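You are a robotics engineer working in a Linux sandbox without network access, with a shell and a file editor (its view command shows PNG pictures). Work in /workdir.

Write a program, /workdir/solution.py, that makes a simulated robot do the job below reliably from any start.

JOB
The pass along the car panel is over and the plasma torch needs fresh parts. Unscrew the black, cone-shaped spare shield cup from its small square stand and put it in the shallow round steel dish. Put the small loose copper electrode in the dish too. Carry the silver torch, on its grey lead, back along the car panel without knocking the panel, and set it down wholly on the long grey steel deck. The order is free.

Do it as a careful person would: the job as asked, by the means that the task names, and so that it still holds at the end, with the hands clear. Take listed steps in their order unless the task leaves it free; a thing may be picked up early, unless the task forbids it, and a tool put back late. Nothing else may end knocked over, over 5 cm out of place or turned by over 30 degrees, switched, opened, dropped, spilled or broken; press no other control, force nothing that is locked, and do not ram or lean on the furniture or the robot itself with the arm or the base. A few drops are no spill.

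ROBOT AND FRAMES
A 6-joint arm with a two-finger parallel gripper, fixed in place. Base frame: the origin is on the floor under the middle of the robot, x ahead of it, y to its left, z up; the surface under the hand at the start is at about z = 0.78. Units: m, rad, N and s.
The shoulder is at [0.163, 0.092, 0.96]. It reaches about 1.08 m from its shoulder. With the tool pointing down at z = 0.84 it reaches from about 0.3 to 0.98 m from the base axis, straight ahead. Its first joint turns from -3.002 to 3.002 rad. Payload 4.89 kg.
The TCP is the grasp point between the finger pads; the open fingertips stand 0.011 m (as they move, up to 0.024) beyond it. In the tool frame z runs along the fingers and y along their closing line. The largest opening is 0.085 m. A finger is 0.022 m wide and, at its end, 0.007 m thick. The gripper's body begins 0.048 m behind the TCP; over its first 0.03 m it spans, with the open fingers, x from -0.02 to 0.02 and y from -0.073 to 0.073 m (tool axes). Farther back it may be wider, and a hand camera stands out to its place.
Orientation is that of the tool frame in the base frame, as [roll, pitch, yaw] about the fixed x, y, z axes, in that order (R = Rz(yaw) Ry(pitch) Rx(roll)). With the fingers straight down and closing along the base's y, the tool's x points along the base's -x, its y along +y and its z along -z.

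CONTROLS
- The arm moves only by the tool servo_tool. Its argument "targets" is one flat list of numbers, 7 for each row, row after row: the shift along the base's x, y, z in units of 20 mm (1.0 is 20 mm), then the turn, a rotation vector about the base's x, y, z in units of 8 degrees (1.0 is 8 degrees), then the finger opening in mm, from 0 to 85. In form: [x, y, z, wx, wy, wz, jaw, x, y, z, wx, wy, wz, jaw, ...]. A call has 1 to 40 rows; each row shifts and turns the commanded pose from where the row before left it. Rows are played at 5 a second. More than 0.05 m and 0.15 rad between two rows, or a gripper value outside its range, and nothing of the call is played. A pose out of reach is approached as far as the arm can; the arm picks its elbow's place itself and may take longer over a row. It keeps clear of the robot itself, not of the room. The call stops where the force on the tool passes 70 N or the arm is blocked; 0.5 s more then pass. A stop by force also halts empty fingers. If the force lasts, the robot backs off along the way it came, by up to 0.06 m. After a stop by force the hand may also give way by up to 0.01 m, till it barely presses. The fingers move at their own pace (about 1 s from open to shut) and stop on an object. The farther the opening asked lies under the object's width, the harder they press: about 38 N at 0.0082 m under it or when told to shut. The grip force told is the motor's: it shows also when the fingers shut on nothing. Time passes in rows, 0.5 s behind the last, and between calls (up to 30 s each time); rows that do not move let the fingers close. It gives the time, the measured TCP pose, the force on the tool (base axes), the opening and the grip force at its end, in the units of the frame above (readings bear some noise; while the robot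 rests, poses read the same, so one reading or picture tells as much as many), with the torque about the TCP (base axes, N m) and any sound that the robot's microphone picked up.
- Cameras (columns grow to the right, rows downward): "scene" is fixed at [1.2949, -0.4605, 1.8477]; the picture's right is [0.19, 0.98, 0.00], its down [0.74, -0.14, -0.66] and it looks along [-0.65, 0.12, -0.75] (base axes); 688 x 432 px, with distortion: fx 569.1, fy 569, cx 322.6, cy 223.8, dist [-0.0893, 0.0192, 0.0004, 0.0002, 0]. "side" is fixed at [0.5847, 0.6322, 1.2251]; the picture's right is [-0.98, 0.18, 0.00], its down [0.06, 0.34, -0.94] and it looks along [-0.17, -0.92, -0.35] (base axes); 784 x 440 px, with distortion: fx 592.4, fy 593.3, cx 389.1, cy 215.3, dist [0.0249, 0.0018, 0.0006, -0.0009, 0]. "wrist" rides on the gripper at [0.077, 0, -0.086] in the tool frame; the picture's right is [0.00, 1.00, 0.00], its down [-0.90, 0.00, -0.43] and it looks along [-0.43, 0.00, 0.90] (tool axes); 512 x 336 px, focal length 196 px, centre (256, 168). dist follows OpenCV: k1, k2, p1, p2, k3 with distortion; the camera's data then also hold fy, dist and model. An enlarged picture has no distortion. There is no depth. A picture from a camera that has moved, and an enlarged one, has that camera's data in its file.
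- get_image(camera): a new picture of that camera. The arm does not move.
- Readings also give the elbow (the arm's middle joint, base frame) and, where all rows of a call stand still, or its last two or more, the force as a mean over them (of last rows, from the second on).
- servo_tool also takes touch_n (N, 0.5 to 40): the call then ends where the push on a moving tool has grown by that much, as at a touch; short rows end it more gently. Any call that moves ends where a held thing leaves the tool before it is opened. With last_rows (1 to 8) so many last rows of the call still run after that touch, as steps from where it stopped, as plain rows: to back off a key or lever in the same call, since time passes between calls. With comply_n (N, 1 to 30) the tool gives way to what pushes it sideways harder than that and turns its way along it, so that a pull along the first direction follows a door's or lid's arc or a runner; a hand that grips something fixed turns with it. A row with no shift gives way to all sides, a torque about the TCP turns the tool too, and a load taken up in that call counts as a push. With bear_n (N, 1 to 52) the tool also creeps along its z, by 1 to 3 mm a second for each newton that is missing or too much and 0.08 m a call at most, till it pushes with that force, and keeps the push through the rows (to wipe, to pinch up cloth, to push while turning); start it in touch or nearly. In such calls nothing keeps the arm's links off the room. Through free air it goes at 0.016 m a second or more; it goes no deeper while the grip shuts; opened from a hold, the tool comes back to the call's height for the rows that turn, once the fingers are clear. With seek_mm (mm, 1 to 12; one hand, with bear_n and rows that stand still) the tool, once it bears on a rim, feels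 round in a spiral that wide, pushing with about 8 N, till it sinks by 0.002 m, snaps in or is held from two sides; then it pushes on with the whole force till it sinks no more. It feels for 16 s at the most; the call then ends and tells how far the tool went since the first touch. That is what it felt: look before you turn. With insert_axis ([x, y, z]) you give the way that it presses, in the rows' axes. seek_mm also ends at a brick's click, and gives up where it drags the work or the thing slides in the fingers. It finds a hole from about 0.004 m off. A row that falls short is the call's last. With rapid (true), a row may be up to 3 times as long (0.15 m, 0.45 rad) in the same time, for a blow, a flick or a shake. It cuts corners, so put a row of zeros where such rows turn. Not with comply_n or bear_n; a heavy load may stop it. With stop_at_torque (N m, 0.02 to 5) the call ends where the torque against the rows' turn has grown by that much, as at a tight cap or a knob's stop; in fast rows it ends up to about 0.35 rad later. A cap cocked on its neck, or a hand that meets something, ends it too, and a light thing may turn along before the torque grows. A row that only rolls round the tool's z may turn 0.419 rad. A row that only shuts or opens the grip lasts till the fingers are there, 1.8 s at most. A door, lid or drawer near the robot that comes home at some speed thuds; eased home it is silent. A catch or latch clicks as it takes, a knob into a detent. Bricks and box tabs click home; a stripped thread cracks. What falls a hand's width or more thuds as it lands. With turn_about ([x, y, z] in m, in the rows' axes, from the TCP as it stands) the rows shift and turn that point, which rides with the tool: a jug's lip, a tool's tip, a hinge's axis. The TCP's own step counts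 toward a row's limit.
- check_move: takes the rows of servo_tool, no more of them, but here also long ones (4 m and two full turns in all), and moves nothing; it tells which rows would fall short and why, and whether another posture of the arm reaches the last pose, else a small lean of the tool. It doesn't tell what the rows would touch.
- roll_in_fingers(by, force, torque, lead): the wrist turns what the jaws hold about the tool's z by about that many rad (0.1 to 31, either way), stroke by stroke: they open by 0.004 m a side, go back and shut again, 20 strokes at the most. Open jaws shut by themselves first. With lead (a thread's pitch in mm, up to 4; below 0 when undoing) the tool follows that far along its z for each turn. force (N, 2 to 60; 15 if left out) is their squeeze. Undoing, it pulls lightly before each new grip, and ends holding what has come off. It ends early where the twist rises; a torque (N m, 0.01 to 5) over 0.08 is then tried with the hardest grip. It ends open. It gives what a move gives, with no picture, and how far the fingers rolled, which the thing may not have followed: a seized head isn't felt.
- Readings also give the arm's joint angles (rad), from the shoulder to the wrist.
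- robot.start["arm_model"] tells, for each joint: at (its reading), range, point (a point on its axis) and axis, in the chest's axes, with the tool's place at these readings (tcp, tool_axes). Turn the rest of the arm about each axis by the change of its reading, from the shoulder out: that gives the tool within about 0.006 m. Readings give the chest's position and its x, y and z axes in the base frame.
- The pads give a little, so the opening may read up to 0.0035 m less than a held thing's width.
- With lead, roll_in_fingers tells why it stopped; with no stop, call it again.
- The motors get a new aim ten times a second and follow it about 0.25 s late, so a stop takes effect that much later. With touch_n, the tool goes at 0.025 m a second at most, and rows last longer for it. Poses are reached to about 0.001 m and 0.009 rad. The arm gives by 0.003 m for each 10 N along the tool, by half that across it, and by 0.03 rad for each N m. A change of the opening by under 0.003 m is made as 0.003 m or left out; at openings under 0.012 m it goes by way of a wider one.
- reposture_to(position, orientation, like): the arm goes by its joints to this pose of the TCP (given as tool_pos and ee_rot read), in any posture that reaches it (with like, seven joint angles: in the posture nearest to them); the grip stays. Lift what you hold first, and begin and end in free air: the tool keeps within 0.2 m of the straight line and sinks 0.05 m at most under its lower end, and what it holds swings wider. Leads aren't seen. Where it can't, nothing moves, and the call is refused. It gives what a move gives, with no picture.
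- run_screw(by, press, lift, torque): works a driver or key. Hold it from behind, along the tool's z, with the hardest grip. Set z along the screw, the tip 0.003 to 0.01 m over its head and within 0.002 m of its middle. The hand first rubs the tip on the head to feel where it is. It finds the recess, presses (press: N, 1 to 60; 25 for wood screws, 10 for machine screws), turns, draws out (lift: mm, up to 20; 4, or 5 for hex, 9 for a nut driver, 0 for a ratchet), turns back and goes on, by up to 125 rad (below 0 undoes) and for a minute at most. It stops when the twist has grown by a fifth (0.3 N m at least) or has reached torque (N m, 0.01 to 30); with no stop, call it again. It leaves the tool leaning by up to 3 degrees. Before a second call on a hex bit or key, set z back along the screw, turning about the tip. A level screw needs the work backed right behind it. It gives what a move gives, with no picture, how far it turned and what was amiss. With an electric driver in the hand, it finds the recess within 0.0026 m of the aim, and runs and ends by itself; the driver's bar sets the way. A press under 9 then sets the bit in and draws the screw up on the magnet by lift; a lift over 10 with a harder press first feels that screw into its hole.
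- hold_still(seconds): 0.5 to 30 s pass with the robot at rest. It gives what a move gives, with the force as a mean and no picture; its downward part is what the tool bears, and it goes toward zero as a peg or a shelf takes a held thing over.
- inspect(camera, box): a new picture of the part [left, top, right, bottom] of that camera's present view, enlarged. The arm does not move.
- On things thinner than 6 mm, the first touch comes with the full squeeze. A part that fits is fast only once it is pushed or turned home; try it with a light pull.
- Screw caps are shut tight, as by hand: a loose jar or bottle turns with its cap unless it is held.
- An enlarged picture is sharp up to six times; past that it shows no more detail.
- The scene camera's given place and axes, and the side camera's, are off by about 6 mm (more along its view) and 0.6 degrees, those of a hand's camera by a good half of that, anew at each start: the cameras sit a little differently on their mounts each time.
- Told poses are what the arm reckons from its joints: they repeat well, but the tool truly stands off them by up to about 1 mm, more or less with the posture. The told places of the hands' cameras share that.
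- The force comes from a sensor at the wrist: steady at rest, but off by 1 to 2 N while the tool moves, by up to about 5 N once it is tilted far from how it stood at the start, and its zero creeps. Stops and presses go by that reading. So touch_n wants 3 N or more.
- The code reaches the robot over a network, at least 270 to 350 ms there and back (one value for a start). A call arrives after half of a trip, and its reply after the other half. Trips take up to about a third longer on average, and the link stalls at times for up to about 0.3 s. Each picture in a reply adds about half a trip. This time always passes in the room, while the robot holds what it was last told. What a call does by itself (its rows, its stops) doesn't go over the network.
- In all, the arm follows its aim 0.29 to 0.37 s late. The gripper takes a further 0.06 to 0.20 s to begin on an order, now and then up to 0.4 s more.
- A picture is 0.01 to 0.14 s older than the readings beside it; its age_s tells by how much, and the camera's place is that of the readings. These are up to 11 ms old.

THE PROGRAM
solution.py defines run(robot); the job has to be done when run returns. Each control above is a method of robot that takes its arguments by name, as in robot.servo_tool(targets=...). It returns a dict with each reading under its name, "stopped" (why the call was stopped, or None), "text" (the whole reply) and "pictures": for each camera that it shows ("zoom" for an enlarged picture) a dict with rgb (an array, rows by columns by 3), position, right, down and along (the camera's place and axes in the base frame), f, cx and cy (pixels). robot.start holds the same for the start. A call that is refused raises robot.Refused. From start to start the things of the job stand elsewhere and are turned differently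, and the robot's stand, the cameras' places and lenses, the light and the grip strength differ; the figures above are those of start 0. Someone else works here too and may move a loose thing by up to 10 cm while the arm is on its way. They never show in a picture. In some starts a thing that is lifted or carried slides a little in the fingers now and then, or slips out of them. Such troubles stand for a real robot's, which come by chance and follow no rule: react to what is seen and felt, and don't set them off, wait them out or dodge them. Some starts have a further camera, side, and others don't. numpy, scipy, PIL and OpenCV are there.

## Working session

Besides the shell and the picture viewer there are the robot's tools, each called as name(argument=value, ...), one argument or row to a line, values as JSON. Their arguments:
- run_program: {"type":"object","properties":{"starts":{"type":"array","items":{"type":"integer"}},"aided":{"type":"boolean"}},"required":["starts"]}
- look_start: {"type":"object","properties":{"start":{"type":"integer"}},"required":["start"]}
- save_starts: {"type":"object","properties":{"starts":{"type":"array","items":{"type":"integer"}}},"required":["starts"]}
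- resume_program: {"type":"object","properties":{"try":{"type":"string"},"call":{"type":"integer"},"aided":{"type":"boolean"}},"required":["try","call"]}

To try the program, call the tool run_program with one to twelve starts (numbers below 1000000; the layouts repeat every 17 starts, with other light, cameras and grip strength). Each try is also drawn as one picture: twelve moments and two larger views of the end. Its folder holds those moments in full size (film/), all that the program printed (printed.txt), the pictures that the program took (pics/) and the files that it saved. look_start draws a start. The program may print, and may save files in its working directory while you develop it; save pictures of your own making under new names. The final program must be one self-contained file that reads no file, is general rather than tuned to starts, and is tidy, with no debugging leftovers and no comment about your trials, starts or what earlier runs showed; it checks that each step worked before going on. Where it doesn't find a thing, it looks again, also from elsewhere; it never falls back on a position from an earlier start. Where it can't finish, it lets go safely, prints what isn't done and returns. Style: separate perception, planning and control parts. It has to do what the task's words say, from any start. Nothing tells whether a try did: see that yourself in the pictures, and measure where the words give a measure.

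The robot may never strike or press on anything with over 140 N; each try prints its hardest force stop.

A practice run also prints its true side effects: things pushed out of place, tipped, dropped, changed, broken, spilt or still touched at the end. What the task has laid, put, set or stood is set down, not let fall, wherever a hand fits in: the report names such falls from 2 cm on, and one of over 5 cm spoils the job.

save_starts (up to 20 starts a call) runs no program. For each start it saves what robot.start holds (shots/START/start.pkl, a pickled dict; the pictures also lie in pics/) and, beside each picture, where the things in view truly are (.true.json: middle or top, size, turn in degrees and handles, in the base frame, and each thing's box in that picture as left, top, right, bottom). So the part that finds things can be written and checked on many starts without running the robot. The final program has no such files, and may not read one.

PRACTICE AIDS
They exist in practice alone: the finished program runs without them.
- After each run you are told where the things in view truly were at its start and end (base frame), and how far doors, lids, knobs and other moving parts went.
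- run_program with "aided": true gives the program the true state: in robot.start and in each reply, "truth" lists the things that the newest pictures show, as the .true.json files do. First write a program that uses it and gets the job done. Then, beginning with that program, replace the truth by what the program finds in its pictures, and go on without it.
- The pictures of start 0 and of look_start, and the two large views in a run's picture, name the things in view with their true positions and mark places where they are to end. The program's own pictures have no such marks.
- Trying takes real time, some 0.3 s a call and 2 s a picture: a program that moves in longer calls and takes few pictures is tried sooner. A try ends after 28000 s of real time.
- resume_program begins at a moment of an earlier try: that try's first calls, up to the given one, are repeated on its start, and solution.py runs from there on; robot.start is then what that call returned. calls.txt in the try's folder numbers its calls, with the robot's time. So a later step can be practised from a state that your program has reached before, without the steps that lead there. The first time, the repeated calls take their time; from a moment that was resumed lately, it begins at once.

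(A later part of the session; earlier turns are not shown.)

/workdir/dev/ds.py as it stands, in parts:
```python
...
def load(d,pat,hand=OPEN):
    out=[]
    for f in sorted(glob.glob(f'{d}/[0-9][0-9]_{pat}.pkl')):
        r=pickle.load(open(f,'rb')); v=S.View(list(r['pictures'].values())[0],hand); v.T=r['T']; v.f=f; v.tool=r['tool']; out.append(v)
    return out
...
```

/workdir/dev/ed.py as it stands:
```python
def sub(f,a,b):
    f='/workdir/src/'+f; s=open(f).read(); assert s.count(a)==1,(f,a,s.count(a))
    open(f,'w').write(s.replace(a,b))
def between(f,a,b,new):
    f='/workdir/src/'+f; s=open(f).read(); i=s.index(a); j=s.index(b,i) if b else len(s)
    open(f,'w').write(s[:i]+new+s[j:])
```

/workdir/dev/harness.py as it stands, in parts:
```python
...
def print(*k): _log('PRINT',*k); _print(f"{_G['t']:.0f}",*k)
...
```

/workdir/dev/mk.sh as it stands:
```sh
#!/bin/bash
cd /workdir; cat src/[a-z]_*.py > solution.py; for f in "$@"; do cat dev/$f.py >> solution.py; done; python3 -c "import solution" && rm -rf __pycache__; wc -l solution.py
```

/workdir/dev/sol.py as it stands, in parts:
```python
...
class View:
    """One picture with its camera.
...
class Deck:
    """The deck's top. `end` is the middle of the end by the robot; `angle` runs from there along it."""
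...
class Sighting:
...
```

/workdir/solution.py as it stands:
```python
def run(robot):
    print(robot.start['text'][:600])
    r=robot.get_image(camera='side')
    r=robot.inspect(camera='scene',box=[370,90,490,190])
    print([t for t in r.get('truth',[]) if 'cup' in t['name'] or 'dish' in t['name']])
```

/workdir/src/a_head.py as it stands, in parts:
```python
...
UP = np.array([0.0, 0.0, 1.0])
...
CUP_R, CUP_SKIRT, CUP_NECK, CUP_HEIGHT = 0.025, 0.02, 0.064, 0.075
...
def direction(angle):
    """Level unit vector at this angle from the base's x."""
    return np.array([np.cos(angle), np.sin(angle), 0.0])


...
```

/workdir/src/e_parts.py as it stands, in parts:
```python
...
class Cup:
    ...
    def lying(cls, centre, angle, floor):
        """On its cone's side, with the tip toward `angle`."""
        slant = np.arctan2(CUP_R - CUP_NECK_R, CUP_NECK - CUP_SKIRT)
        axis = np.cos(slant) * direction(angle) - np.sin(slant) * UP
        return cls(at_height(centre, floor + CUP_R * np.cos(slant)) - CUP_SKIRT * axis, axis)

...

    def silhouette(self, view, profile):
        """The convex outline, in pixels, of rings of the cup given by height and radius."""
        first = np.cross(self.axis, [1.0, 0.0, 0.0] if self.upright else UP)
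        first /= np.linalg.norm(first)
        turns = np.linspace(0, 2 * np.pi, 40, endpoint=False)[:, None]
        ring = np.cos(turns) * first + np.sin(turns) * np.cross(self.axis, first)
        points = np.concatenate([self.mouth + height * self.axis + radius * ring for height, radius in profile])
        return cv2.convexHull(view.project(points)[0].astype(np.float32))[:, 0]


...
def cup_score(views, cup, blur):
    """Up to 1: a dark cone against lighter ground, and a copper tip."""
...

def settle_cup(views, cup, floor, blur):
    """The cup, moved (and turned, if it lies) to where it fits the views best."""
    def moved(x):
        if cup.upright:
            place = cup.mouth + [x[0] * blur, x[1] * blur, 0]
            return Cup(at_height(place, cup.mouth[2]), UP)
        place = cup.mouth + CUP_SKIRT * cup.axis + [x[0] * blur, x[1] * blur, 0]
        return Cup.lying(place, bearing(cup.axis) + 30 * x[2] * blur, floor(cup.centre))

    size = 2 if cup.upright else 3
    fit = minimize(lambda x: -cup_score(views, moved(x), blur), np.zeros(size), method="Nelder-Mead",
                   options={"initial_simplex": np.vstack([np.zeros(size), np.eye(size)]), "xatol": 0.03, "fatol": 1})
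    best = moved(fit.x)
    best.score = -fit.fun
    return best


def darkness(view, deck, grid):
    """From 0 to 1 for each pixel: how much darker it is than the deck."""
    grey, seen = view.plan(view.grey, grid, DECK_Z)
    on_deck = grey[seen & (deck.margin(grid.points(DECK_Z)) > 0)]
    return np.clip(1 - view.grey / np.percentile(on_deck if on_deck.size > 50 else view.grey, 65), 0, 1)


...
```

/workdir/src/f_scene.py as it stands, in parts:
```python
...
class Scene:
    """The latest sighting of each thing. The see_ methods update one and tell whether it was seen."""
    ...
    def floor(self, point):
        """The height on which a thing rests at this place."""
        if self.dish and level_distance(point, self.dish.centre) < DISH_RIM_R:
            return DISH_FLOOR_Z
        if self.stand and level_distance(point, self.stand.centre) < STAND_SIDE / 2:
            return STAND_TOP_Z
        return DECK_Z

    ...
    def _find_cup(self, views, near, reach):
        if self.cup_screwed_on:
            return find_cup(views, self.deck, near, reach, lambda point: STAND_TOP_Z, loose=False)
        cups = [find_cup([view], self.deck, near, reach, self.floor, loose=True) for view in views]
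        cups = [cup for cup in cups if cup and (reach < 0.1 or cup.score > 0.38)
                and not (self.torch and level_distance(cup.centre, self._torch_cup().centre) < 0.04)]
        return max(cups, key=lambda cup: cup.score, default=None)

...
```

```bash
cd /workdir; dev/mk.sh; cat dev/cs.py dev/sol.py; cat dev/ed.py; cat dev/show.py
```

```text
1597 solution.py
from ds import *
def pic(d,n,hand=OPEN):
    r=pickle.load(open(f'/workdir/runs/{d}/{n:02d}_p.pkl','rb')); p=list(r['pictures'].values())[0]; v=S.View(p,hand); v.T=r['T']; v.raw=np.array(p['rgb']); v.tool=r['tool']; v.name=f'{d[4:]}#{n}'; return v
def cases():
    for d in sorted(glob.glob('/workdir/runs/019_*')):
        for t in pickle.load(open(d+'/tags.pkl','rb')):
            t['run']=d.split('/')[-1]; yield t
def scene(t):
    sc=S.Scene(S.Deck(*t['deck'])); sc.dish=S.Sighting(t['dish'],0,1); sc.stand=S.Sighting(t['stand'],0,1); sc.cup_screwed_on=False; sc.clutter=t['clutter']; return sc
"""Unscrew the spare shield cup, put it and the electrode in the dish, and bring the torch to the deck."""
import itertools
from dataclasses import dataclass
from functools import cached_property

import cv2
import numpy as np
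from scipy.optimize import minimize
from scipy.spatial.transform import Rotation

# ---------------------------------------------------------------------------------------------
# Shapes of the things and of the hand (m)
# ---------------------------------------------------------------------------------------------
UP = np.array([0.0, 0.0, 1.0])
DECK_Z, DECK_WIDTH, DECK_LENGTH = 0.78, 0.39, 0.9  # the length is that of the part in use
DISH_RIM_R, DISH_RIM_Z = 0.074, DECK_Z + 0.04
DISH_FLOOR_R, DISH_FLOOR_Z = 0.0635, DECK_Z + 0.013
STAND_SIDE, STAND_TOP_Z, STAND_PEG_Z = 0.07, DECK_Z + 0.022, DECK_Z + 0.034
CUP_R, CUP_SKIRT, CUP_NECK, CUP_HEIGHT = 0.025, 0.02, 0.064, 0.075
CUP_NECK_R, CUP_TIP_R = 0.0088, 0.0043
ELECTRODE_R, ELECTRODE_LENGTH = 0.006, 0.024
# The torch is measured from the middle of the grip block on its post, forward along its barrel.
BLOCK_LENGTH, BLOCK_WIDTH, BLOCK_TOP_Z = 0.044, 0.036, DECK_Z + 0.182
POST_LENGTH, POST_WIDTH = 0.031, 0.022
TORCH_R, BARREL_R, BARREL_Z = 0.0295, 0.023, DECK_Z + 0.029
TORCH_REAR, SILVER_REAR, SILVER_FRONT, TORCH_NOSE = -0.09, -0.017, 0.102, 0.171
FINGER_WIDTH, FINGERTIP, PALM = 0.022, 0.024, 0.048


class Setback(Exception):
    """A step did not work; the text tells what was seen or felt."""


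class NoRoom(Setback):
    """No pose of the hand fits."""


class Missing(Setback):
    """A thing was looked for everywhere and not seen."""


class Collision(Exception):
    """The hand ran into something where the way was thought free."""


def direction(angle):
    """Level unit vector at this angle from the base's x."""
    return np.array([np.cos(angle), np.sin(angle), 0.0])


def bearing(vector):
    return float(np.arctan2(vector[1], vector[0]))


def wrap(angle, period=2 * np.pi):
    return (angle + period / 2) % period - period / 2


def at_height(point, z):
    return np.array([point[0], point[1], z])


def level_distance(a, b):
    return float(np.hypot(a[0] - b[0], a[1] - b[1]))


# ---------------------------------------------------------------------------------------------
# Perception: pictures
# ---------------------------------------------------------------------------------------------
def sample(image, pixels):
    """The image's values at a two-dimensional array of pixels."""
    pixels = pixels.astype(np.float32)
    return cv2.remap(image, pixels[..., 0], pixels[..., 1], cv2.INTER_LINEAR, borderMode=cv2.BORDER_REPLICATE)


class Grid:
    """A level raster about a centre; its columns run along `angle`, its rows a quarter turn on."""

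    def __init__(self, centre, half, step, angle=0.0):
        self.centre, self.step, self.angle = at_height(centre, 0.0), step, angle
        self.axes = np.array([direction(angle), direction(angle + np.pi / 2)])
        self.middle = np.round(np.broadcast_to(half, 2) / step).astype(int)
        self.xs, self.ys = (np.arange(-n, n + 1) * step for n in self.middle)
        self.shape = (len(self.ys), len(self.xs))

    def points(self, z):
        return self.centre + self.xs[None, :, None] * self.axes[0] + self.ys[:, None, None] * self.axes[1] + z * UP

    def point(self, column, row, z=0.0):
        return self.centre + (np.array([column, row]) - self.middle) * self.step @ self.axes + z * UP

    def cells(self, points):
        """Column and row, with fractions, of points in the base frame."""
        return (np.asarray(points) - self.centre) @ self.axes.T / self.step + self.middle


class View:
    """One picture with its camera.

    `hand` gives the downward slopes of the view from which on the hand hides it, at the sides and in
    the middle, and the sideways slope at which that middle ends.
    """

    def __init__(self, picture, hand=None):
        self.position = np.array(picture["position"], float)
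        self.axes = np.array([picture["right"], picture["down"], picture["along"]], float)
        self.focal = np.array([picture["f"], picture.get("fy", picture["f"])], float)
        self.centre = np.array([picture["cx"], picture["cy"]], float) - 0.5
        self.dist = np.array(picture.get("dist", np.zeros(5)), float)
        self.hand = hand
        rgb = np.asarray(picture["rgb"], np.float32)
        self.size = np.array(rgb.shape[1::-1])
        self.rgb = cv2.GaussianBlur(rgb * self._white_balance(rgb), (0, 0), 0.7)
        self.grey = self.rgb.mean(2)
        self.light = np.log(self.grey + 12)
        self._plans = {}

    @staticmethod
    def _white_balance(rgb):
        pixels = rgb[::3, ::3].reshape(-1, 3)
        pixels = pixels[(pixels.min(1) > 45) & (pixels.max(1) < 235)]
        if len(pixels) < 50:
            return np.ones(3, np.float32)
        return 1 / np.median(pixels / pixels.mean(1, keepdims=True), axis=0)

    def project(self, points):
        """Pixels of these points, and whether each is in the picture and not behind the hand."""
        local = (np.asarray(points, float) - self.position) @ self.axes.T
        depth = np.maximum(local[..., 2], 1e-3)
        x, y = local[..., 0] / depth, local[..., 1] / depth
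        r2 = x * x + y * y
        seen = (local[..., 2] > 0.02) & (r2 < 3.0)
        if self.dist.any():
            k1, k2, p1, p2, k3 = self.dist
            seen &= r2 < 1.2
            gain = 1 + r2 * (k1 + r2 * (k2 + r2 * k3))
            x, y = x * gain + 2 * p1 * x * y + p2 * (r2 + 2 * x * x), y * gain + p1 * (r2 + 2 * y * y) + 2 * p2 * x * y
        pixels = np.clip(np.stack([x, y], -1) * self.focal + self.centre, -1e4, 1e4)
        return pixels, seen & self.shows(pixels)

    def shows(self, pixels):
        inside = np.all((pixels >= 1) & (pixels <= self.size - 2), -1)
        if self.hand is None:
            return inside
        sides, middle, width = self.hand
        slopes = (pixels - self.centre) / self.focal
        return inside & (slopes[..., 1] < np.where(np.abs(slopes[..., 0]) < width, middle, sides))

    def on_level(self, pixels, z):
        """Where the rays through these pixels meet the level z."""
        matrix = np.array([[self.focal[0], 0, self.centre[0]], [0, self.focal[1], self.centre[1]], [0, 0, 1]])
        slopes = cv2.undistortPoints(np.asarray(pixels, float).reshape(-1, 1, 2), matrix, self.dist)[:, 0]
        rays = slopes @ self.axes[:2] + self.axes[2]
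        return self.position + rays * (z - self.position[2]) / np.minimum(rays[:, 2:], -1e-3)

    def pixel_size(self, point):
        return float(np.linalg.norm(point - self.position) / self.focal[0])

    def plan(self, image, grid, z):
        """An image of this view as seen from straight above on the level z, and where it is known."""
        pixels, seen = self.project(grid.points(z))
        shrink = grid.step / self.pixel_size(at_height(grid.centre, z))
        if shrink > 1.3:
            image = cv2.GaussianBlur(image, (0, 0), 0.4 * shrink)
        return sample(image, pixels), seen

    def slopes(self, grid, z):
        """Change of log brightness per cell of the plan, as complex numbers, and where it is known."""
        key = (grid, z)
        if key not in self._plans:
            light, seen = self.plan(self.light, grid, z)
            light = cv2.GaussianBlur(light, (0, 0), 0.7)
            slope = cv2.Sobel(light, cv2.CV_32F, 1, 0) / 8 + 1j * cv2.Sobel(light, cv2.CV_32F, 0, 1) / 8
            seen = cv2.erode(seen.astype(np.uint8), np.ones((3, 3), np.uint8)).astype(bool)
            self._plans[key] = (slope * seen, seen)
        return self._plans[key]

    @cached_property
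    def copper(self):
        """0 to 1 for each pixel: orange, but not the yellow of brass."""
        red, green, blue = (self.rgb[..., i] for i in range(3))
        warmth = (red - blue) / (red + blue + 25)
        redness = (red - green) / np.maximum(red - blue, 1)
        bright = np.clip((red - 0.45 * np.median(self.grey)) / 15, 0, 1)
        return np.clip((warmth - 0.10) / 0.10, 0, 1) * np.clip((redness - 0.30) / 0.15, 0, 1) * bright


# ---------------------------------------------------------------------------------------------
# Perception: the deck
# ---------------------------------------------------------------------------------------------
@dataclass
class Deck:
    """The deck's top. `end` is the middle of the end by the robot; `angle` runs from there along it."""
    end: np.ndarray
    angle: float

    @property
    def along(self):
        return direction(self.angle)

    @property
    def across(self):
        return direction(self.angle + np.pi / 2)

    def point(self, along, across, z=DECK_Z):
        return at_height(self.end + along * self.along + across * self.across, z)

    def margin(self, points):
        """How far inside the deck's edges these points are."""
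        offset = np.asarray(points) - self.end
        along, across = offset @ self.along, offset @ self.across
        return np.minimum(np.minimum(along, DECK_LENGTH - along), DECK_WIDTH / 2 - np.abs(across))


def plain_grey(views, grid):
    """From -1 to 1 for each cell at deck height: how plain and grey the views find it (0: unseen)."""
    total, count = np.zeros(grid.shape), np.zeros(grid.shape)
    for view in views:
        slope, seen = view.slopes(grid, DECK_Z)
        colour, _ = view.plan(view.rgb, grid, DECK_Z)
        rough = cv2.blur((np.abs(slope) > 0.045).astype(np.float32), (7, 7))
        tint = cv2.blur(np.ptp(colour, axis=2) / (colour.mean(2) + 20), (5, 5))
        total += seen * np.where((rough < 0.08) & (tint < 0.13), 1.0, -1.5)
        count += seen
    return np.clip(total / np.maximum(count, 1), -1, 1).astype(np.float32)


def level_edges(views, grid):
    """Edges at deck height as complex numbers up to 1: positive across the grid's x, negative along it."""
    slopes, seen = zip(*(view.slopes(grid, DECK_Z) for view in views))
    return sum(slope ** 2 / (np.abs(slope) ** 2 + 0.025 ** 2) for slope in slopes) / np.maximum(sum(seen), 1)


def find_deck(views):
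    """The plain grey strip between two long straight edges that are the deck's width apart, or None."""
    grid = Grid([0.55, 0.0], 0.9, 0.006)
    plain, edges = (np.pad(plan[1:-1, 1:-1], 1) for plan in (plain_grey(views, grid), level_edges(views, grid)))
    half, length = round(DECK_WIDTH / 2 / grid.step), round(0.7 / grid.step)
    best, deck = 0.25, None
    for angle in np.radians(np.arange(180)):
        turned = Grid(grid.centre, 0.9, grid.step, angle)
        cells = grid.cells(turned.points(0.0))
        inside = cv2.blur(sample(plain, cells), (length, 2 * half - 5))
        parallel = np.maximum(-(edges * np.exp(-2j * angle)).real - 0.7 * np.abs(edges), 0) / 0.3
        lines = cv2.blur(sample(parallel.astype(np.float32), cells), (length, 1))
        lines = cv2.dilate(lines - cv2.blur(lines, (1, 15)), np.ones((3, 1)))
        scores = (inside > 0.1) * (np.minimum(np.roll(lines, half, 0), np.roll(lines, -half, 0)) + 0.2 * inside)
        if scores.max() > best:
            middle = turned.point(*np.unravel_index(scores.argmax(), scores.shape)[::-1])
            outward = bearing(middle) + wrap(angle - bearing(middle), np.pi)
            best, deck = scores.max(), Deck(middle - 0.5 * direction(outward), outward)
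    return deck and fit_deck_edges(views, deck)


def fit_deck_edges(views, deck):
    """The deck, shifted and turned onto the long edges and the end that the views show."""
    fits = []
    for angle in deck.angle + np.radians(np.arange(-3, 3.1, 0.5)):
        grid = Grid(deck.point(0.3, 0), (0.6, DECK_WIDTH / 2 + 0.04), 0.003, angle)
        edges, width = level_edges(views, grid).real, round(DECK_WIDTH / grid.step)
        rows = np.convolve(-edges[:, np.abs(grid.xs - 0.1) < 0.37].mean(1), [1, 2, 1], "same")
        pairs = rows[:-width] + rows[width:]
        row = int(pairs.argmax())
        column = int(edges[row + 3:row + width - 2, grid.xs < -0.05].mean(0).argmax())
        fits.append((pairs[row], Deck(grid.point(column, row + width / 2), angle)))
    return max(fits, key=lambda fit: fit[0])[1]


def stands_out(view, grid, on_deck):
    """Where a view differs from the deck's smooth shading, and where it shows the deck's level."""
    light, seen = view.plan(view.light, grid, DECK_Z)
    colour, _ = view.plan(view.rgb, grid, DECK_Z)
    seen &= on_deck
    x, y = np.meshgrid(grid.xs, grid.ys)
    terms = np.stack([x ** i * y ** j for i in range(4) for j in range(4 - i)], -1)
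    rest = light - np.median(light[seen]) if seen.any() else light
    for limit in (0.5, 0.35, 0.25):
        plain = seen & (np.abs(rest) < limit)
        rest = light - terms @ np.linalg.lstsq(terms[plain], light[plain], rcond=None)[0]
    return (np.abs(rest) > 0.25) | (np.ptp(colour, axis=2) > 0.3 * (colour.mean(2) + 20)), seen


def find_clutter(views, deck, known):
    """Discs (x, y, radius, top) over whatever stands on the deck apart from the known discs."""
    grid = Grid(deck.point(DECK_LENGTH / 2, 0), (DECK_LENGTH / 2, DECK_WIDTH / 2), 0.005, deck.angle)
    points = grid.points(DECK_Z)
    on_deck = deck.margin(points) > 0.012
    odd, count = np.zeros(grid.shape), np.zeros(grid.shape)
    for view in views:
        differs, seen = stands_out(view, grid, on_deck)
        odd, count = odd + (differs & seen), count + seen
    taken = odd > 0.6 * count
    for x, y, radius in known:
        taken &= np.hypot(points[..., 0] - x, points[..., 1] - y) > radius
    taken = cv2.morphologyEx(taken.astype(np.uint8), cv2.MORPH_CLOSE, np.ones((3, 3), np.uint8))
    _, labels, stats, _ = cv2.connectedComponentsWithStats(taken)
    taken &= stats[labels, cv2.CC_STAT_AREA] >= 10
    bulky = cv2.dilate(cv2.erode(taken, np.ones((5, 5), np.uint8)), np.ones((9, 9), np.uint8))
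    sizes = np.where(bulky[taken > 0, None], [0.01, DECK_Z + 0.07], [0.003, DECK_Z + 0.02])
    return np.column_stack([points[taken > 0, :2], sizes])


# ---------------------------------------------------------------------------------------------
# Perception: things known by their level outlines (dish, stand, torch)
# ---------------------------------------------------------------------------------------------
COPPER, STEP, EDGE = 0, 1, 2


@dataclass
class Outline:
    """Points at the height z in a thing's own frame, with normals, as complex numbers.
< truncated lines 322-1255 >
....name, load.hang, load.gap + 0.016, load.ahead, arm.heading, arm.reach)

        for _ in range(self.ATTEMPTS):
            expected = scene.dish.centre
            self.carry(load, plan())
            if not scene.see_dish([arm.look()], 0.13):
                self.search("dish", scene.see_dish)
            elif level_distance(expected, scene.dish.centre) < 0.015:
                break
        else:
            raise Setback("the dish does not stay in place")
        drop = plan()
        self.carry(load, drop)
        arm.lower_to_touch(drop.position[2] - 0.008, 4)
        load.check(arm.gap)
        if arm.position[2] > DISH_FLOOR_Z + load.hang_at(arm.gap) + 0.014:
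            raise Setback(f"the {load.name} met something above the dish's floor")
        self.release(HOVER_Z + 0.04)
        self.check_dish()

    # ----- the electrode ---------------------------------------------------------------------
    def electrode_stays(self, half, tolerance):
        """Look closely; tells whether the electrode lies outside the dish, about where it was last seen."""
        scene, before = self.scene, self.scene.electrode.centre
        if not scene.see_electrode([self.arm.look_closely(before, half)], 0.1):
            scene.electrode = None
            return False
        return level_distance(before, scene.electrode.centre) < tolerance and not scene.in_dish(scene.electrode)

    def reach_electrode(self):
        """Bring the open fingers round the electrode, looking on the way down that it still lies there."""
        scene, arm = self.scene, self.arm
        for _ in range(self.ATTEMPTS):
            if scene.electrode is None:
                self.search("electrode", scene.see_electrode)
            if scene.in_dish(scene.electrode):
                return False
            self.hover(plan_electrode_grasp(scene, arm.reach))
            if not self.electrode_stays(0.06, 0.025):
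                continue
            grasp = plan_electrode_grasp(scene, arm.reach, like=arm.pose)
            sighted, arm.jaw = scene.electrode.centre, ELECTRODE_JAW
            arm.move(grasp.at(min(arm.position[2], arm.reach.ceiling(grasp))))
            arm.move(grasp.at(grasp.position[2] + 0.025), touch_n=6)
            if self.electrode_stays(0.035, 0.012):
                grasp.position += at_height(scene.electrode.centre - sighted, 0.0)
                arm.move(grasp, touch_n=5)
                return True
        raise Setback("the electrode does not stay in place")

    def move_electrode(self):
        if self.scene.dish is None:
            self.search("dish", self.scene.see_dish)
        if not self.reach_electrode():
            return self.check_dish()
        hang = ELECTRODE_HANG + ELECTRODE_LENGTH / 2 * np.sin(self.arm.pose.lean)
        self.scene.electrode = None
        self.grip("electrode", 0.007, 0.027)
        self.put_in_dish(Load("electrode", hang, self.arm.gap))

    # ----- the cup ---------------------------------------------------------------------------
    def locate_cup(self):
        """Look at the cup from opposite sides, so that the error of the camera's mount cancels."""
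        scene, arm = self.scene, self.arm
        for turns in np.radians([(25, -155), (25, -155), (115, -65), (25, -155), (115, -65)]):
            if scene.cup is None:
                self.search("cup", scene.see_cup)
            middle, cups = scene.cup.centre, []
            for turn in turns:
                self.hover(Pose(middle, arm.reach.inward(middle) + turn))
                if scene.see_cup([arm.look_closely(middle, 0.075)], 0.06):
                    cups.append(scene.cup)
            if len(cups) < 2:
                scene.cup = None
            elif cups[0].axis @ cups[1].axis > 0.9 and all(level_distance(c.centre, middle) < 0.018 for c in cups):
                axis = cups[0].axis + cups[1].axis
                scene.cup = Cup((cups[0].mouth + cups[1].mouth) / 2, axis / np.linalg.norm(axis))
                return
        raise Setback("the cup is not seen in the same place twice")

    def grip_cup(self, grasp):
        arm, cup = self.arm, self.scene.cup
        arm.jaw = CUP_JAW
        arm.move(grasp.at(arm.position[2]))
        arm.try_move(grasp, touch_n=6)
        arm.wait()
        arm.weightless = arm.upward_force
        if arm.position[2] > grasp.position[2] + (0.004 if cup.upright else 0.014):
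            raise NoRoom("the hand met something on its way down to the cup")
        if self.scene.cup_has_moved(arm.look(masked=False)):
            raise Setback("the cup is no longer between the fingers")
        self.grip("cup", 2 * CUP_R - 0.004, 2 * CUP_R + 0.004)
        if cup.upright:
            return Load("cup", CUP_HANG, arm.gap, taper=(CUP_NECK - CUP_SKIRT) / (CUP_R - CUP_NECK_R) / 2)
        middle = cup.mouth + CUP_HEIGHT / 2 * cup.axis
        return Load("cup", arm.position[2] - self.scene.floor(middle), arm.gap,
                    ahead=float((middle - arm.position) @ direction(arm.heading)))

    def comes_off(self, load):
        """Lift the cup; if the stand comes with it, as weight or picture tell, set both down again."""
        scene, arm = self.scene, self.arm
        seat = arm.position
        self.strokes.insert(0, (0, 0, True))
        scene.cup_screwed_on = False
        arm.move_z(seat[2] + 0.014, speed=0.02)
        arm.wait(3)
        if arm.gap < load.gap - 0.002:
            raise Setback("the cup slid in the fingers as it was lifted")
        weight = arm.weightless - arm.upward_force
        if weight < 2.6:
            return True
        if weight < 4.2:
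            self.carry(load, Pose(seat - 0.04 * direction(arm.heading), arm.heading))
            if scene.see_stand([arm.look()], 0.015):
                return True
            self.carry(load, Pose(seat, arm.heading))
        self.strokes.pop(0)
        scene.cup_screwed_on = True
        arm.lower_to_touch(seat[2], 5)
        return False

    def unscrew_cup(self):
        """Turn the cup stroke by stroke; ends with it held clear of the stand."""
        arm, seat = self.arm, self.scene.cup.mouth + CUP_HANG * UP
        while self.strokes:
            load = self.grip_cup(Pose(seat, arm.reach.inward(seat) - np.radians(155)))
            angle, press, try_lifting = self.strokes.pop(0)
            stopped = angle and arm.twist(np.radians(angle), press)
            if stopped:
                raise Setback(f"the cup did not turn: {stopped}")
            if try_lifting and self.comes_off(load):
                return load
            arm.set_jaw(CUP_JAW)
            arm.move_z(seat[2] + 0.012)
        raise Setback("the cup does not come off its stand")

    def roll_cup(self):
        """Roll the lying cup with the fingertips, away from what it lies against."""
        arm = self.arm
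        rest, shift = plan_cup_roll(self.scene, arm.reach)
        self.hover(rest)
        arm.set_jaw(0)
        arm.move_z(rest.position[2] + 0.012, touch_n=4)
        if arm.lower_to_touch(rest.position[2] - 0.012, 3):
            arm.play([(shift / 9, np.zeros(3))] * 9, bear_n=4)
        arm.rise_to(HOVER_Z, speed=0.05)
        arm.set_jaw(OPEN_JAW)

    def take_cup(self):
        """Get the cup into the fingers, wherever it is; returns None if it is in the dish already."""
        scene = self.scene
        for _ in range(self.ATTEMPTS):
            self.locate_cup()
            if scene.cup_on_stand():
                return self.unscrew_cup()
            if scene.in_dish(scene.cup):
                return None
            try:
                grasp = plan_cup_grasp(scene, self.arm.reach)
                self.hover(grasp)
                return self.grip_cup(grasp)
            except NoRoom:
                if scene.cup.upright:
                    raise
                self.roll_cup()
        raise Setback("the cup lies too close to other things")

    def move_cup(self):
        if self.scene.dish is None:
            self.search("dish", self.scene.see_dish)
        load = self.take_cup()
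        if load is None:
            return self.check_dish()
        self.scene.cup = None
        self.put_in_dish(load)

    # ----- the torch -------------------------------------------------------------------------
    def check_torch(self, near, angle):
        """Look at the torch from its side; it counts as unknown unless it is seen."""
        views = []
        for ahead in (0.07, 0.0):
            place = self.arm.reach.drawn_in(at_height(near + ahead * direction(angle), SURVEY_Z - 0.02))
            self.hover(Pose(place, self.arm.reach.inner_heading(place, angle + np.pi / 2)), place[2])
            views.append(self.arm.look())
        self.scene.torch = None
        return self.scene.see_torch(views, near, 0.15)

    def reach_torch(self):
        """Bring the open fingers round the grip block, looking from just above that it still stands there."""
        scene, arm = self.scene, self.arm
        for _ in range(self.ATTEMPTS):
            near, angle = (scene.torch.centre, scene.torch.angle) if scene.torch else (arm.position, arm.heading)
            if not self.check_torch(near, angle):
                self.look_round()
                if scene.torch is None:
                    raise Missing("the torch is not seen standing anywhere")
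                continue
            torch = scene.torch
            if scene.torch_on_deck():
                return False
            arm.jaw = TORCH_JAW
            arm.move(Pose(torch.centre, torch.angle).at(BLOCK_TOP_Z + 0.08))
            block = find_block(arm.look(masked=False), torch.centre, torch.angle, [BLOCK_TOP_Z])
            if block and level_distance(block.centre, torch.centre) < 0.014:
                arm.move(Pose((block.centre + torch.centre) / 2, torch.angle).at(BLOCK_TOP_Z + 0.035))
                arm.move_z(TORCH_GRIP_Z, touch_n=6)
                return True
        raise Setback("the torch does not stay in place")

    def block_height(self):
        """How far the grip block's top stands above the TCP, or None where it is not made out."""
        tcp = self.arm.position
        block = find_block(self.arm.look(masked=False), tcp, self.arm.heading, tcp[2] + np.arange(-0.02, 0.036, 0.002))
        return block and block.centre[2] - tcp[2]

    def grip_torch(self):
        self.arm.wait()
        self.arm.weightless = self.arm.upward_force
        self.grip("torch", BLOCK_WIDTH - 0.004, BLOCK_WIDTH + 0.005)
        return self.block_height()

    def set_torch_down(self):
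        if not self.arm.lower_to_touch(TORCH_GRIP_Z - 0.01, 10):
            raise Setback("nothing bears the torch here")
        self.arm.ease_to(self.arm.weightless - 3)

    def move_torch(self):
        scene, arm = self.scene, self.arm
        if self.route is None:
            self.note_changes()
        if not self.reach_torch():
            return
        self.route = self.route or plan_torch_route(scene)
        scene.torch = None
        seated, slid = self.grip_torch(), 0.0
        for index, point in enumerate(self.route.ahead_of(arm.position)):
            if slid > 0.014 and point[2] <= TORCH_LOW:
                self.set_torch_down()
                arm.set_jaw(arm.gap + 0.008)
                arm.move_z(TORCH_GRIP_Z, touch_n=6)
                seated, slid = self.grip_torch(), 0.0
                arm.move_z(TORCH_GRIP_Z + TORCH_LOW, speed=0.04)
            if index == 0:
                arm.move_z(TORCH_GRIP_Z + point[2], speed=0.04)
            else:
                arm.move(Pose(point + (TORCH_GRIP_Z + slid) * UP, self.route.heading), touch_n=25)
            if arm.gap < BLOCK_WIDTH - 0.006:
                raise Setback("the torch has slipped out of the fingers")
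            height = self.block_height()
            if None not in (seated, height):
                slid = max(0.0, seated - height - 0.004)
        self.set_torch_down()
        arm.set_jaw(TORCH_JAW)
        self.release(BLOCK_TOP_Z + 0.1)
        self.check_torch(arm.position, arm.heading)

    def note_changes(self):
        """See afresh what stands on the deck."""
        scene, views = self.scene, self.scan_deck()
        scene.see_dish(views)
        if scene.stand:
            scene.see_stand(views, 0.12)
        scene.see_clutter(views)

    # ----- the whole -------------------------------------------------------------------------
    def attempt(self, what, step):
        """Try a step, and let go if it fails; tells whether trying again could help."""
        try:
            step()
        except (Setback, self.refusal) as setback:
            print(f"While trying to {what}: {setback}.")
            self.let_go()
            return not isinstance(setback, Missing)
        return True

    def work(self, goals):
        self.attempt("survey the work place", self.survey)
        for _ in range(2 if self.scene else 0):
            for what, step, done in goals:
                for _ in range(self.ATTEMPTS):
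                    if done(self.scene) or not self.attempt(what, step):
                        break
            if self.scene.dish:
                self.attempt("look into the dish", self.check_dish)
            if all(done(self.scene) for _, _, done in goals):
                break
        self.attempt("draw back", lambda: self.arm.rise_to(SURVEY_Z))

    def run(self):
        goals = (("put the electrode in the dish", self.move_electrode, lambda s: s.in_dish(s.electrode)),
                 ("put the cup in the dish", self.move_cup, lambda s: s.in_dish(s.cup) and not s.cup_screwed_on),
                 ("set the torch on the deck", self.move_torch, lambda s: s.torch_on_deck()))
        try:
            self.work(goals)
        except Collision as collision:
            print(f"Giving up: {collision}.")
            self.let_go()
        left = [what for what, _, done in goals if not (self.scene and done(self.scene))]
        print("Not done: " + "; ".join(left) if left else "Cup and electrode are in the dish, the torch is on the deck.")


def run(robot):
    Job(robot).run()
def sub(f,a,b):
    f='/workdir/src/'+f; s=open(f).read(); assert s.count(a)==1,(f,a,s.count(a))
    open(f,'w').write(s.replace(a,b))
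def between(f,a,b,new):
    f='/workdir/src/'+f; s=open(f).read(); i=s.index(a); j=s.index(b,i) if b else len(s)
    open(f,'w').write(s[:i]+new+s[j:])
import sys,pickle,numpy as np,cv2
from PIL import Image
d=sys.argv[1]; ns=[int(x) for x in sys.argv[2].split(',')]; cols=int(sys.argv[3]) if len(sys.argv)>3 else 3
ims=[]
for n in ns:
    r=pickle.load(open(f'/workdir/runs/{d}/{n:02d}_p.pkl','rb')); im=np.array(list(r['pictures'].values())[0]['rgb']).astype(np.uint8)
    im=cv2.resize(im,(512,336),interpolation=cv2.INTER_AREA); cv2.putText(im,str(n),(5,20),0,0.7,(255,255,0),2); ims.append(im)
W=np.zeros((336*((len(ims)+cols-1)//cols),512*cols,3),np.uint8)
for j,i in enumerate(ims): W[(j//cols)*336:(j//cols+1)*336,(j%cols)*512:(j%cols+1)*512]=i
Image.fromarray(W).save('/workdir/dev/a.png')
```

```bash
cd /workdir; cat dev/ds.py | head -30; python3 - <<'E'
import sys; sys.path.insert(0,'dev')
from ed import *
sub('e_parts.py','''    def silhouette(self, view, profile):
        """The convex outline, in pixels, of rings of the cup given by height and radius."""
        first = np.cross(self.axis, [1.0, 0.0, 0.0] if self.upright else UP)
        first /= np.linalg.norm(first)
        turns = np.linspace(0, 2 * np.pi, 40, endpoint=False)[:, None]
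        ring = np.cos(turns) * first + np.sin(turns) * np.cross(self.axis, first)
''','''    @property
    def across(self):
        """Two unit vectors square to the axis and to each other."""
        level = direction(bearing(self.axis) + np.pi / 2)
        return np.array([level, np.cross(self.axis, level)])

    def silhouette(self, view, profile):
        """The convex outline, in pixels, of rings of the cup given by height and radius."""
        turns = np.linspace(0, 2 * np.pi, 40, endpoint=False)
        ring = np.column_stack([np.cos(turns), np.sin(turns)]) @ self.across
''')
between('e_parts.py','def settle_cup(','def darkness(','''def fit_cup(views, moved, size, blur):
    """Of the cups that `moved` makes from `size` lengths, the one that fits the views best."""
    fit = minimize(lambda x: -cup_score(views, moved(x * blur), blur), np.zeros(size), method="Nelder-Mead",
                   options={"initial_simplex": np.vstack([np.zeros(size), np.eye(size)]), "xatol": 0.03, "fatol": 1})
    best = moved(fit.x * blur)
    best.score = -fit.fun
    return best


def settle_cup(views, cup, floor, blur):
    """The cup, moved (and turned, if it lies) on its floor to where it fits the views best."""
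    def moved(x):
        if cup.upright:
            return Cup(cup.mouth + [x[0], x[1], 0], UP)
        place = cup.mouth + CUP_SKIRT * cup.axis + [x[0], x[1], 0]
        return Cup.lying(place, bearing(cup.axis) + 30 * x[2], floor(cup.centre))

    return fit_cup(views, moved, 2 if cup.upright else 3, blur)


def tilt_cup(views, cup, blur):
    """The cup, moved and tilted in any way to where it fits the views best."""
    def moved(x):
        axis = unit(cup.axis + 30 * x[3:] @ cup.across)
        return Cup(cup.mouth + x[:3] + CUP_SKIRT * (cup.axis - axis), axis)

    return fit_cup(views, moved, 5, blur)


''')
sub('a_head.py','''def bearing(vector):''','''def unit(vector):
    return vector / np.linalg.norm(vector)


def bearing(vector):''')
E
dev/mk.sh
cat > dev/t_fr.py <<'E'
import sys,json,time,numpy as np,cv2; sys.path.insert(0,'/workdir')
import solution as S
from PIL import Image
def jp(run,n):
    import glob
    f=[g for g in glob.glob(f'/workdir/runs/{run}/pics/{n:03d}_*.json') if 'true' not in g][0]; p=json.load(open(f)); p['rgb']=np.array(Image.open(f[:-5]+'.png').convert('RGB'))
    v=S.View(p,(0.09,0.5,2.8*0.085)); v.raw=p['rgb']; return v
U=np.array([1,-1,0])/2**.5; V=np.array([1,1,0])/2**.5
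o=np.array([0.298+.1057,-0.636+.6007,0])
sc=S.Scene(S.Deck(o-.005*U+.19*V,-np.pi/4)); sc.cup_screwed_on=False
sc.dish=S.Sighting(np.array([.75,-.026,0]),0,1); sc.stand=S.Sighting(np.array([.645,-.132,0]),0,1)
t=np.array([.691,-.116,.817])
def d(c): 
    if c is None: return 'None'
    m=c.mouth+0.0375*c.axis
    return f'[{np.round((m-t)*1e3)} b{np.degrees(S.bearing(c.axis)):.0f} e{np.degrees(np.arcsin(c.axis[2])):.0f} s{c.score:.2f}]'
ims=[]
for a,b in ((127,129),(132,134),(137,139),(141,144),(146,149),(160,162),(169,171)):
    vs=[jp('028_start1009',a),jp('028_start1009',b)]
    cups=[sc._find_cup([v],t,0.06) for v in vs]
    print(a,b,*map(d,cups))
    for c in cups:
        if c:
            t0=time.time(); f=c
            for blur in (0.01,0.005,0.002): f=S.tilt_cup(vs,f,blur)
            print('    ',d(f),f'{time.time()-t0:.1f}s')
E
python3 dev/t_fr.py
```

```text
import glob,pickle,sys,os,numpy as np,importlib.util,time
def build():
    src=''.join(open(f).read() for f in sorted(glob.glob('/workdir/src/[a-z]_*.py')))
    open('/workdir/dev/sol.py','w').write(src)
build(); sys.path.insert(0,'/workdir/dev')
import sol as S, cv2
from PIL import Image
RUNS=[d for d in sorted(glob.glob('/workdir/runs/01[12]_*')) if not d.endswith('011_start7')]
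OPEN,NARROW,CUPH=(0.09,0.5,0.24),(0.06,0.06,0.24),(0.08,-0.13,0.22)
def load(d,pat,hand=OPEN):
    out=[]
    for f in sorted(glob.glob(f'{d}/[0-9][0-9]_{pat}.pkl')):
        r=pickle.load(open(f,'rb')); v=S.View(list(r['pictures'].values())[0],hand); v.T=r['T']; v.f=f; v.tool=r['tool']; out.append(v)
    return out
def C(v,n): return np.array(v.T[n]['centre'])
E,D,K,ST,TN='spare electrode','steel parts dish','spare shield cup','left cup stand','plasma torch'
def tile(ims,cols,out='/workdir/dev/a.png'):
    h=max(i.shape[0] for i in ims); w=max(i.shape[1] for i in ims)
    W=np.zeros((h*((len(ims)+cols-1)//cols),w*cols,3),np.uint8)
    for j,i in enumerate(ims):
        i=np.clip(i,0,255).astype(np.uint8); i=np.dstack([i]*3) if i.ndim==2 else i
        W[(j//cols)*h:(j//cols)*h+i.shape[0],(j%cols)*w:(j%cols)*w+i.shape[1]]=i
    Image.fromarray(W).save(out)
U=S.direction(-np.pi/4); V=S.direction(np.pi/4)
def origin(d):
    return C(load(d,'sweep')[0],TN)*[1,1,0]+[0.3327-0.227,-0.0353+0.636,0]
def deck(d):
    return S.Deck(origin(d)-.008*U+.187*V,-np.pi/4)
def sweeps():
    for d in sorted(glob.glob('/workdir/runs/01[1-9]_*')+glob.glob('/workdir/runs/0[2-9]*')):
1617 solution.py
127 129 [[ -6.  -2. -20.] b-92 e-20 s0.48] [[-15.  -6. -20.] b-127 e-20 s0.35]
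     [[-11.   3.  -5.] b-102 e9 s0.36] 0.3s
     [[-1. -0. -1.] b-123 e5 s0.55] 0.4s
132 134 [[ -5.  -3. -20.] b-95 e-20 s0.47] [[-16.  -7. -20.] b-125 e-20 s0.35]
     [[ -6.  -1. -12.] b-116 e24 s0.41] 0.4s
     [[-2. -1.  2.] b-124 e3 s0.52] 0.4s
137 139 [[  0.   5. -20.] b-128 e-20 s0.54] [[-11. -16. -20.] b-108 e-20 s0.35]
     [[ 0.  0. -3.] b-124 e2 s0.52] 0.3s
     [[ -4. -11. -19.] b-122 e-2 s0.32] 0.3s
141 144 [[ -7.  -1. -20.] b-91 e-20 s0.46] [[-15.  -6. -20.] b-127 e-20 s0.36]
     [[-12.   4.  -4.] b-100 e7 s0.35] 0.3s
     [[-1. -0.  0.] b-124 e8 s0.55] 0.3s
146 149 [[ -0.   5. -20.] b-129 e-20 s0.54] [[-12. -17. -20.] b-108 e-20 s0.35]
     [[ 0.  0. -2.] b-124 e3 s0.54] 0.3s
     [[ -7. -19. -29.] b-118 e4 s0.22] 0.3s
160 162 [[ -6.  -2. -20.] b-96 e-20 s0.47] [[-17.  -7. -20.] b-127 e-20 s0.33]
     [[-16.   4.   4.] b-93 e-7 s0.28] 0.3s
     [[-2. -1.  2.] b-124 e3 s0.51] 0.3s
169 171 [[  0.   5. -20.] b-128 e-20 s0.54] [[-11. -17. -20.] b-109 e-20 s0.35]
     [[ 0. -0. -3.] b-124 e2 s0.54] 0.3s
     [[ -3. -11. -19.] b-122 e-2 s0.31] 0.4s
```

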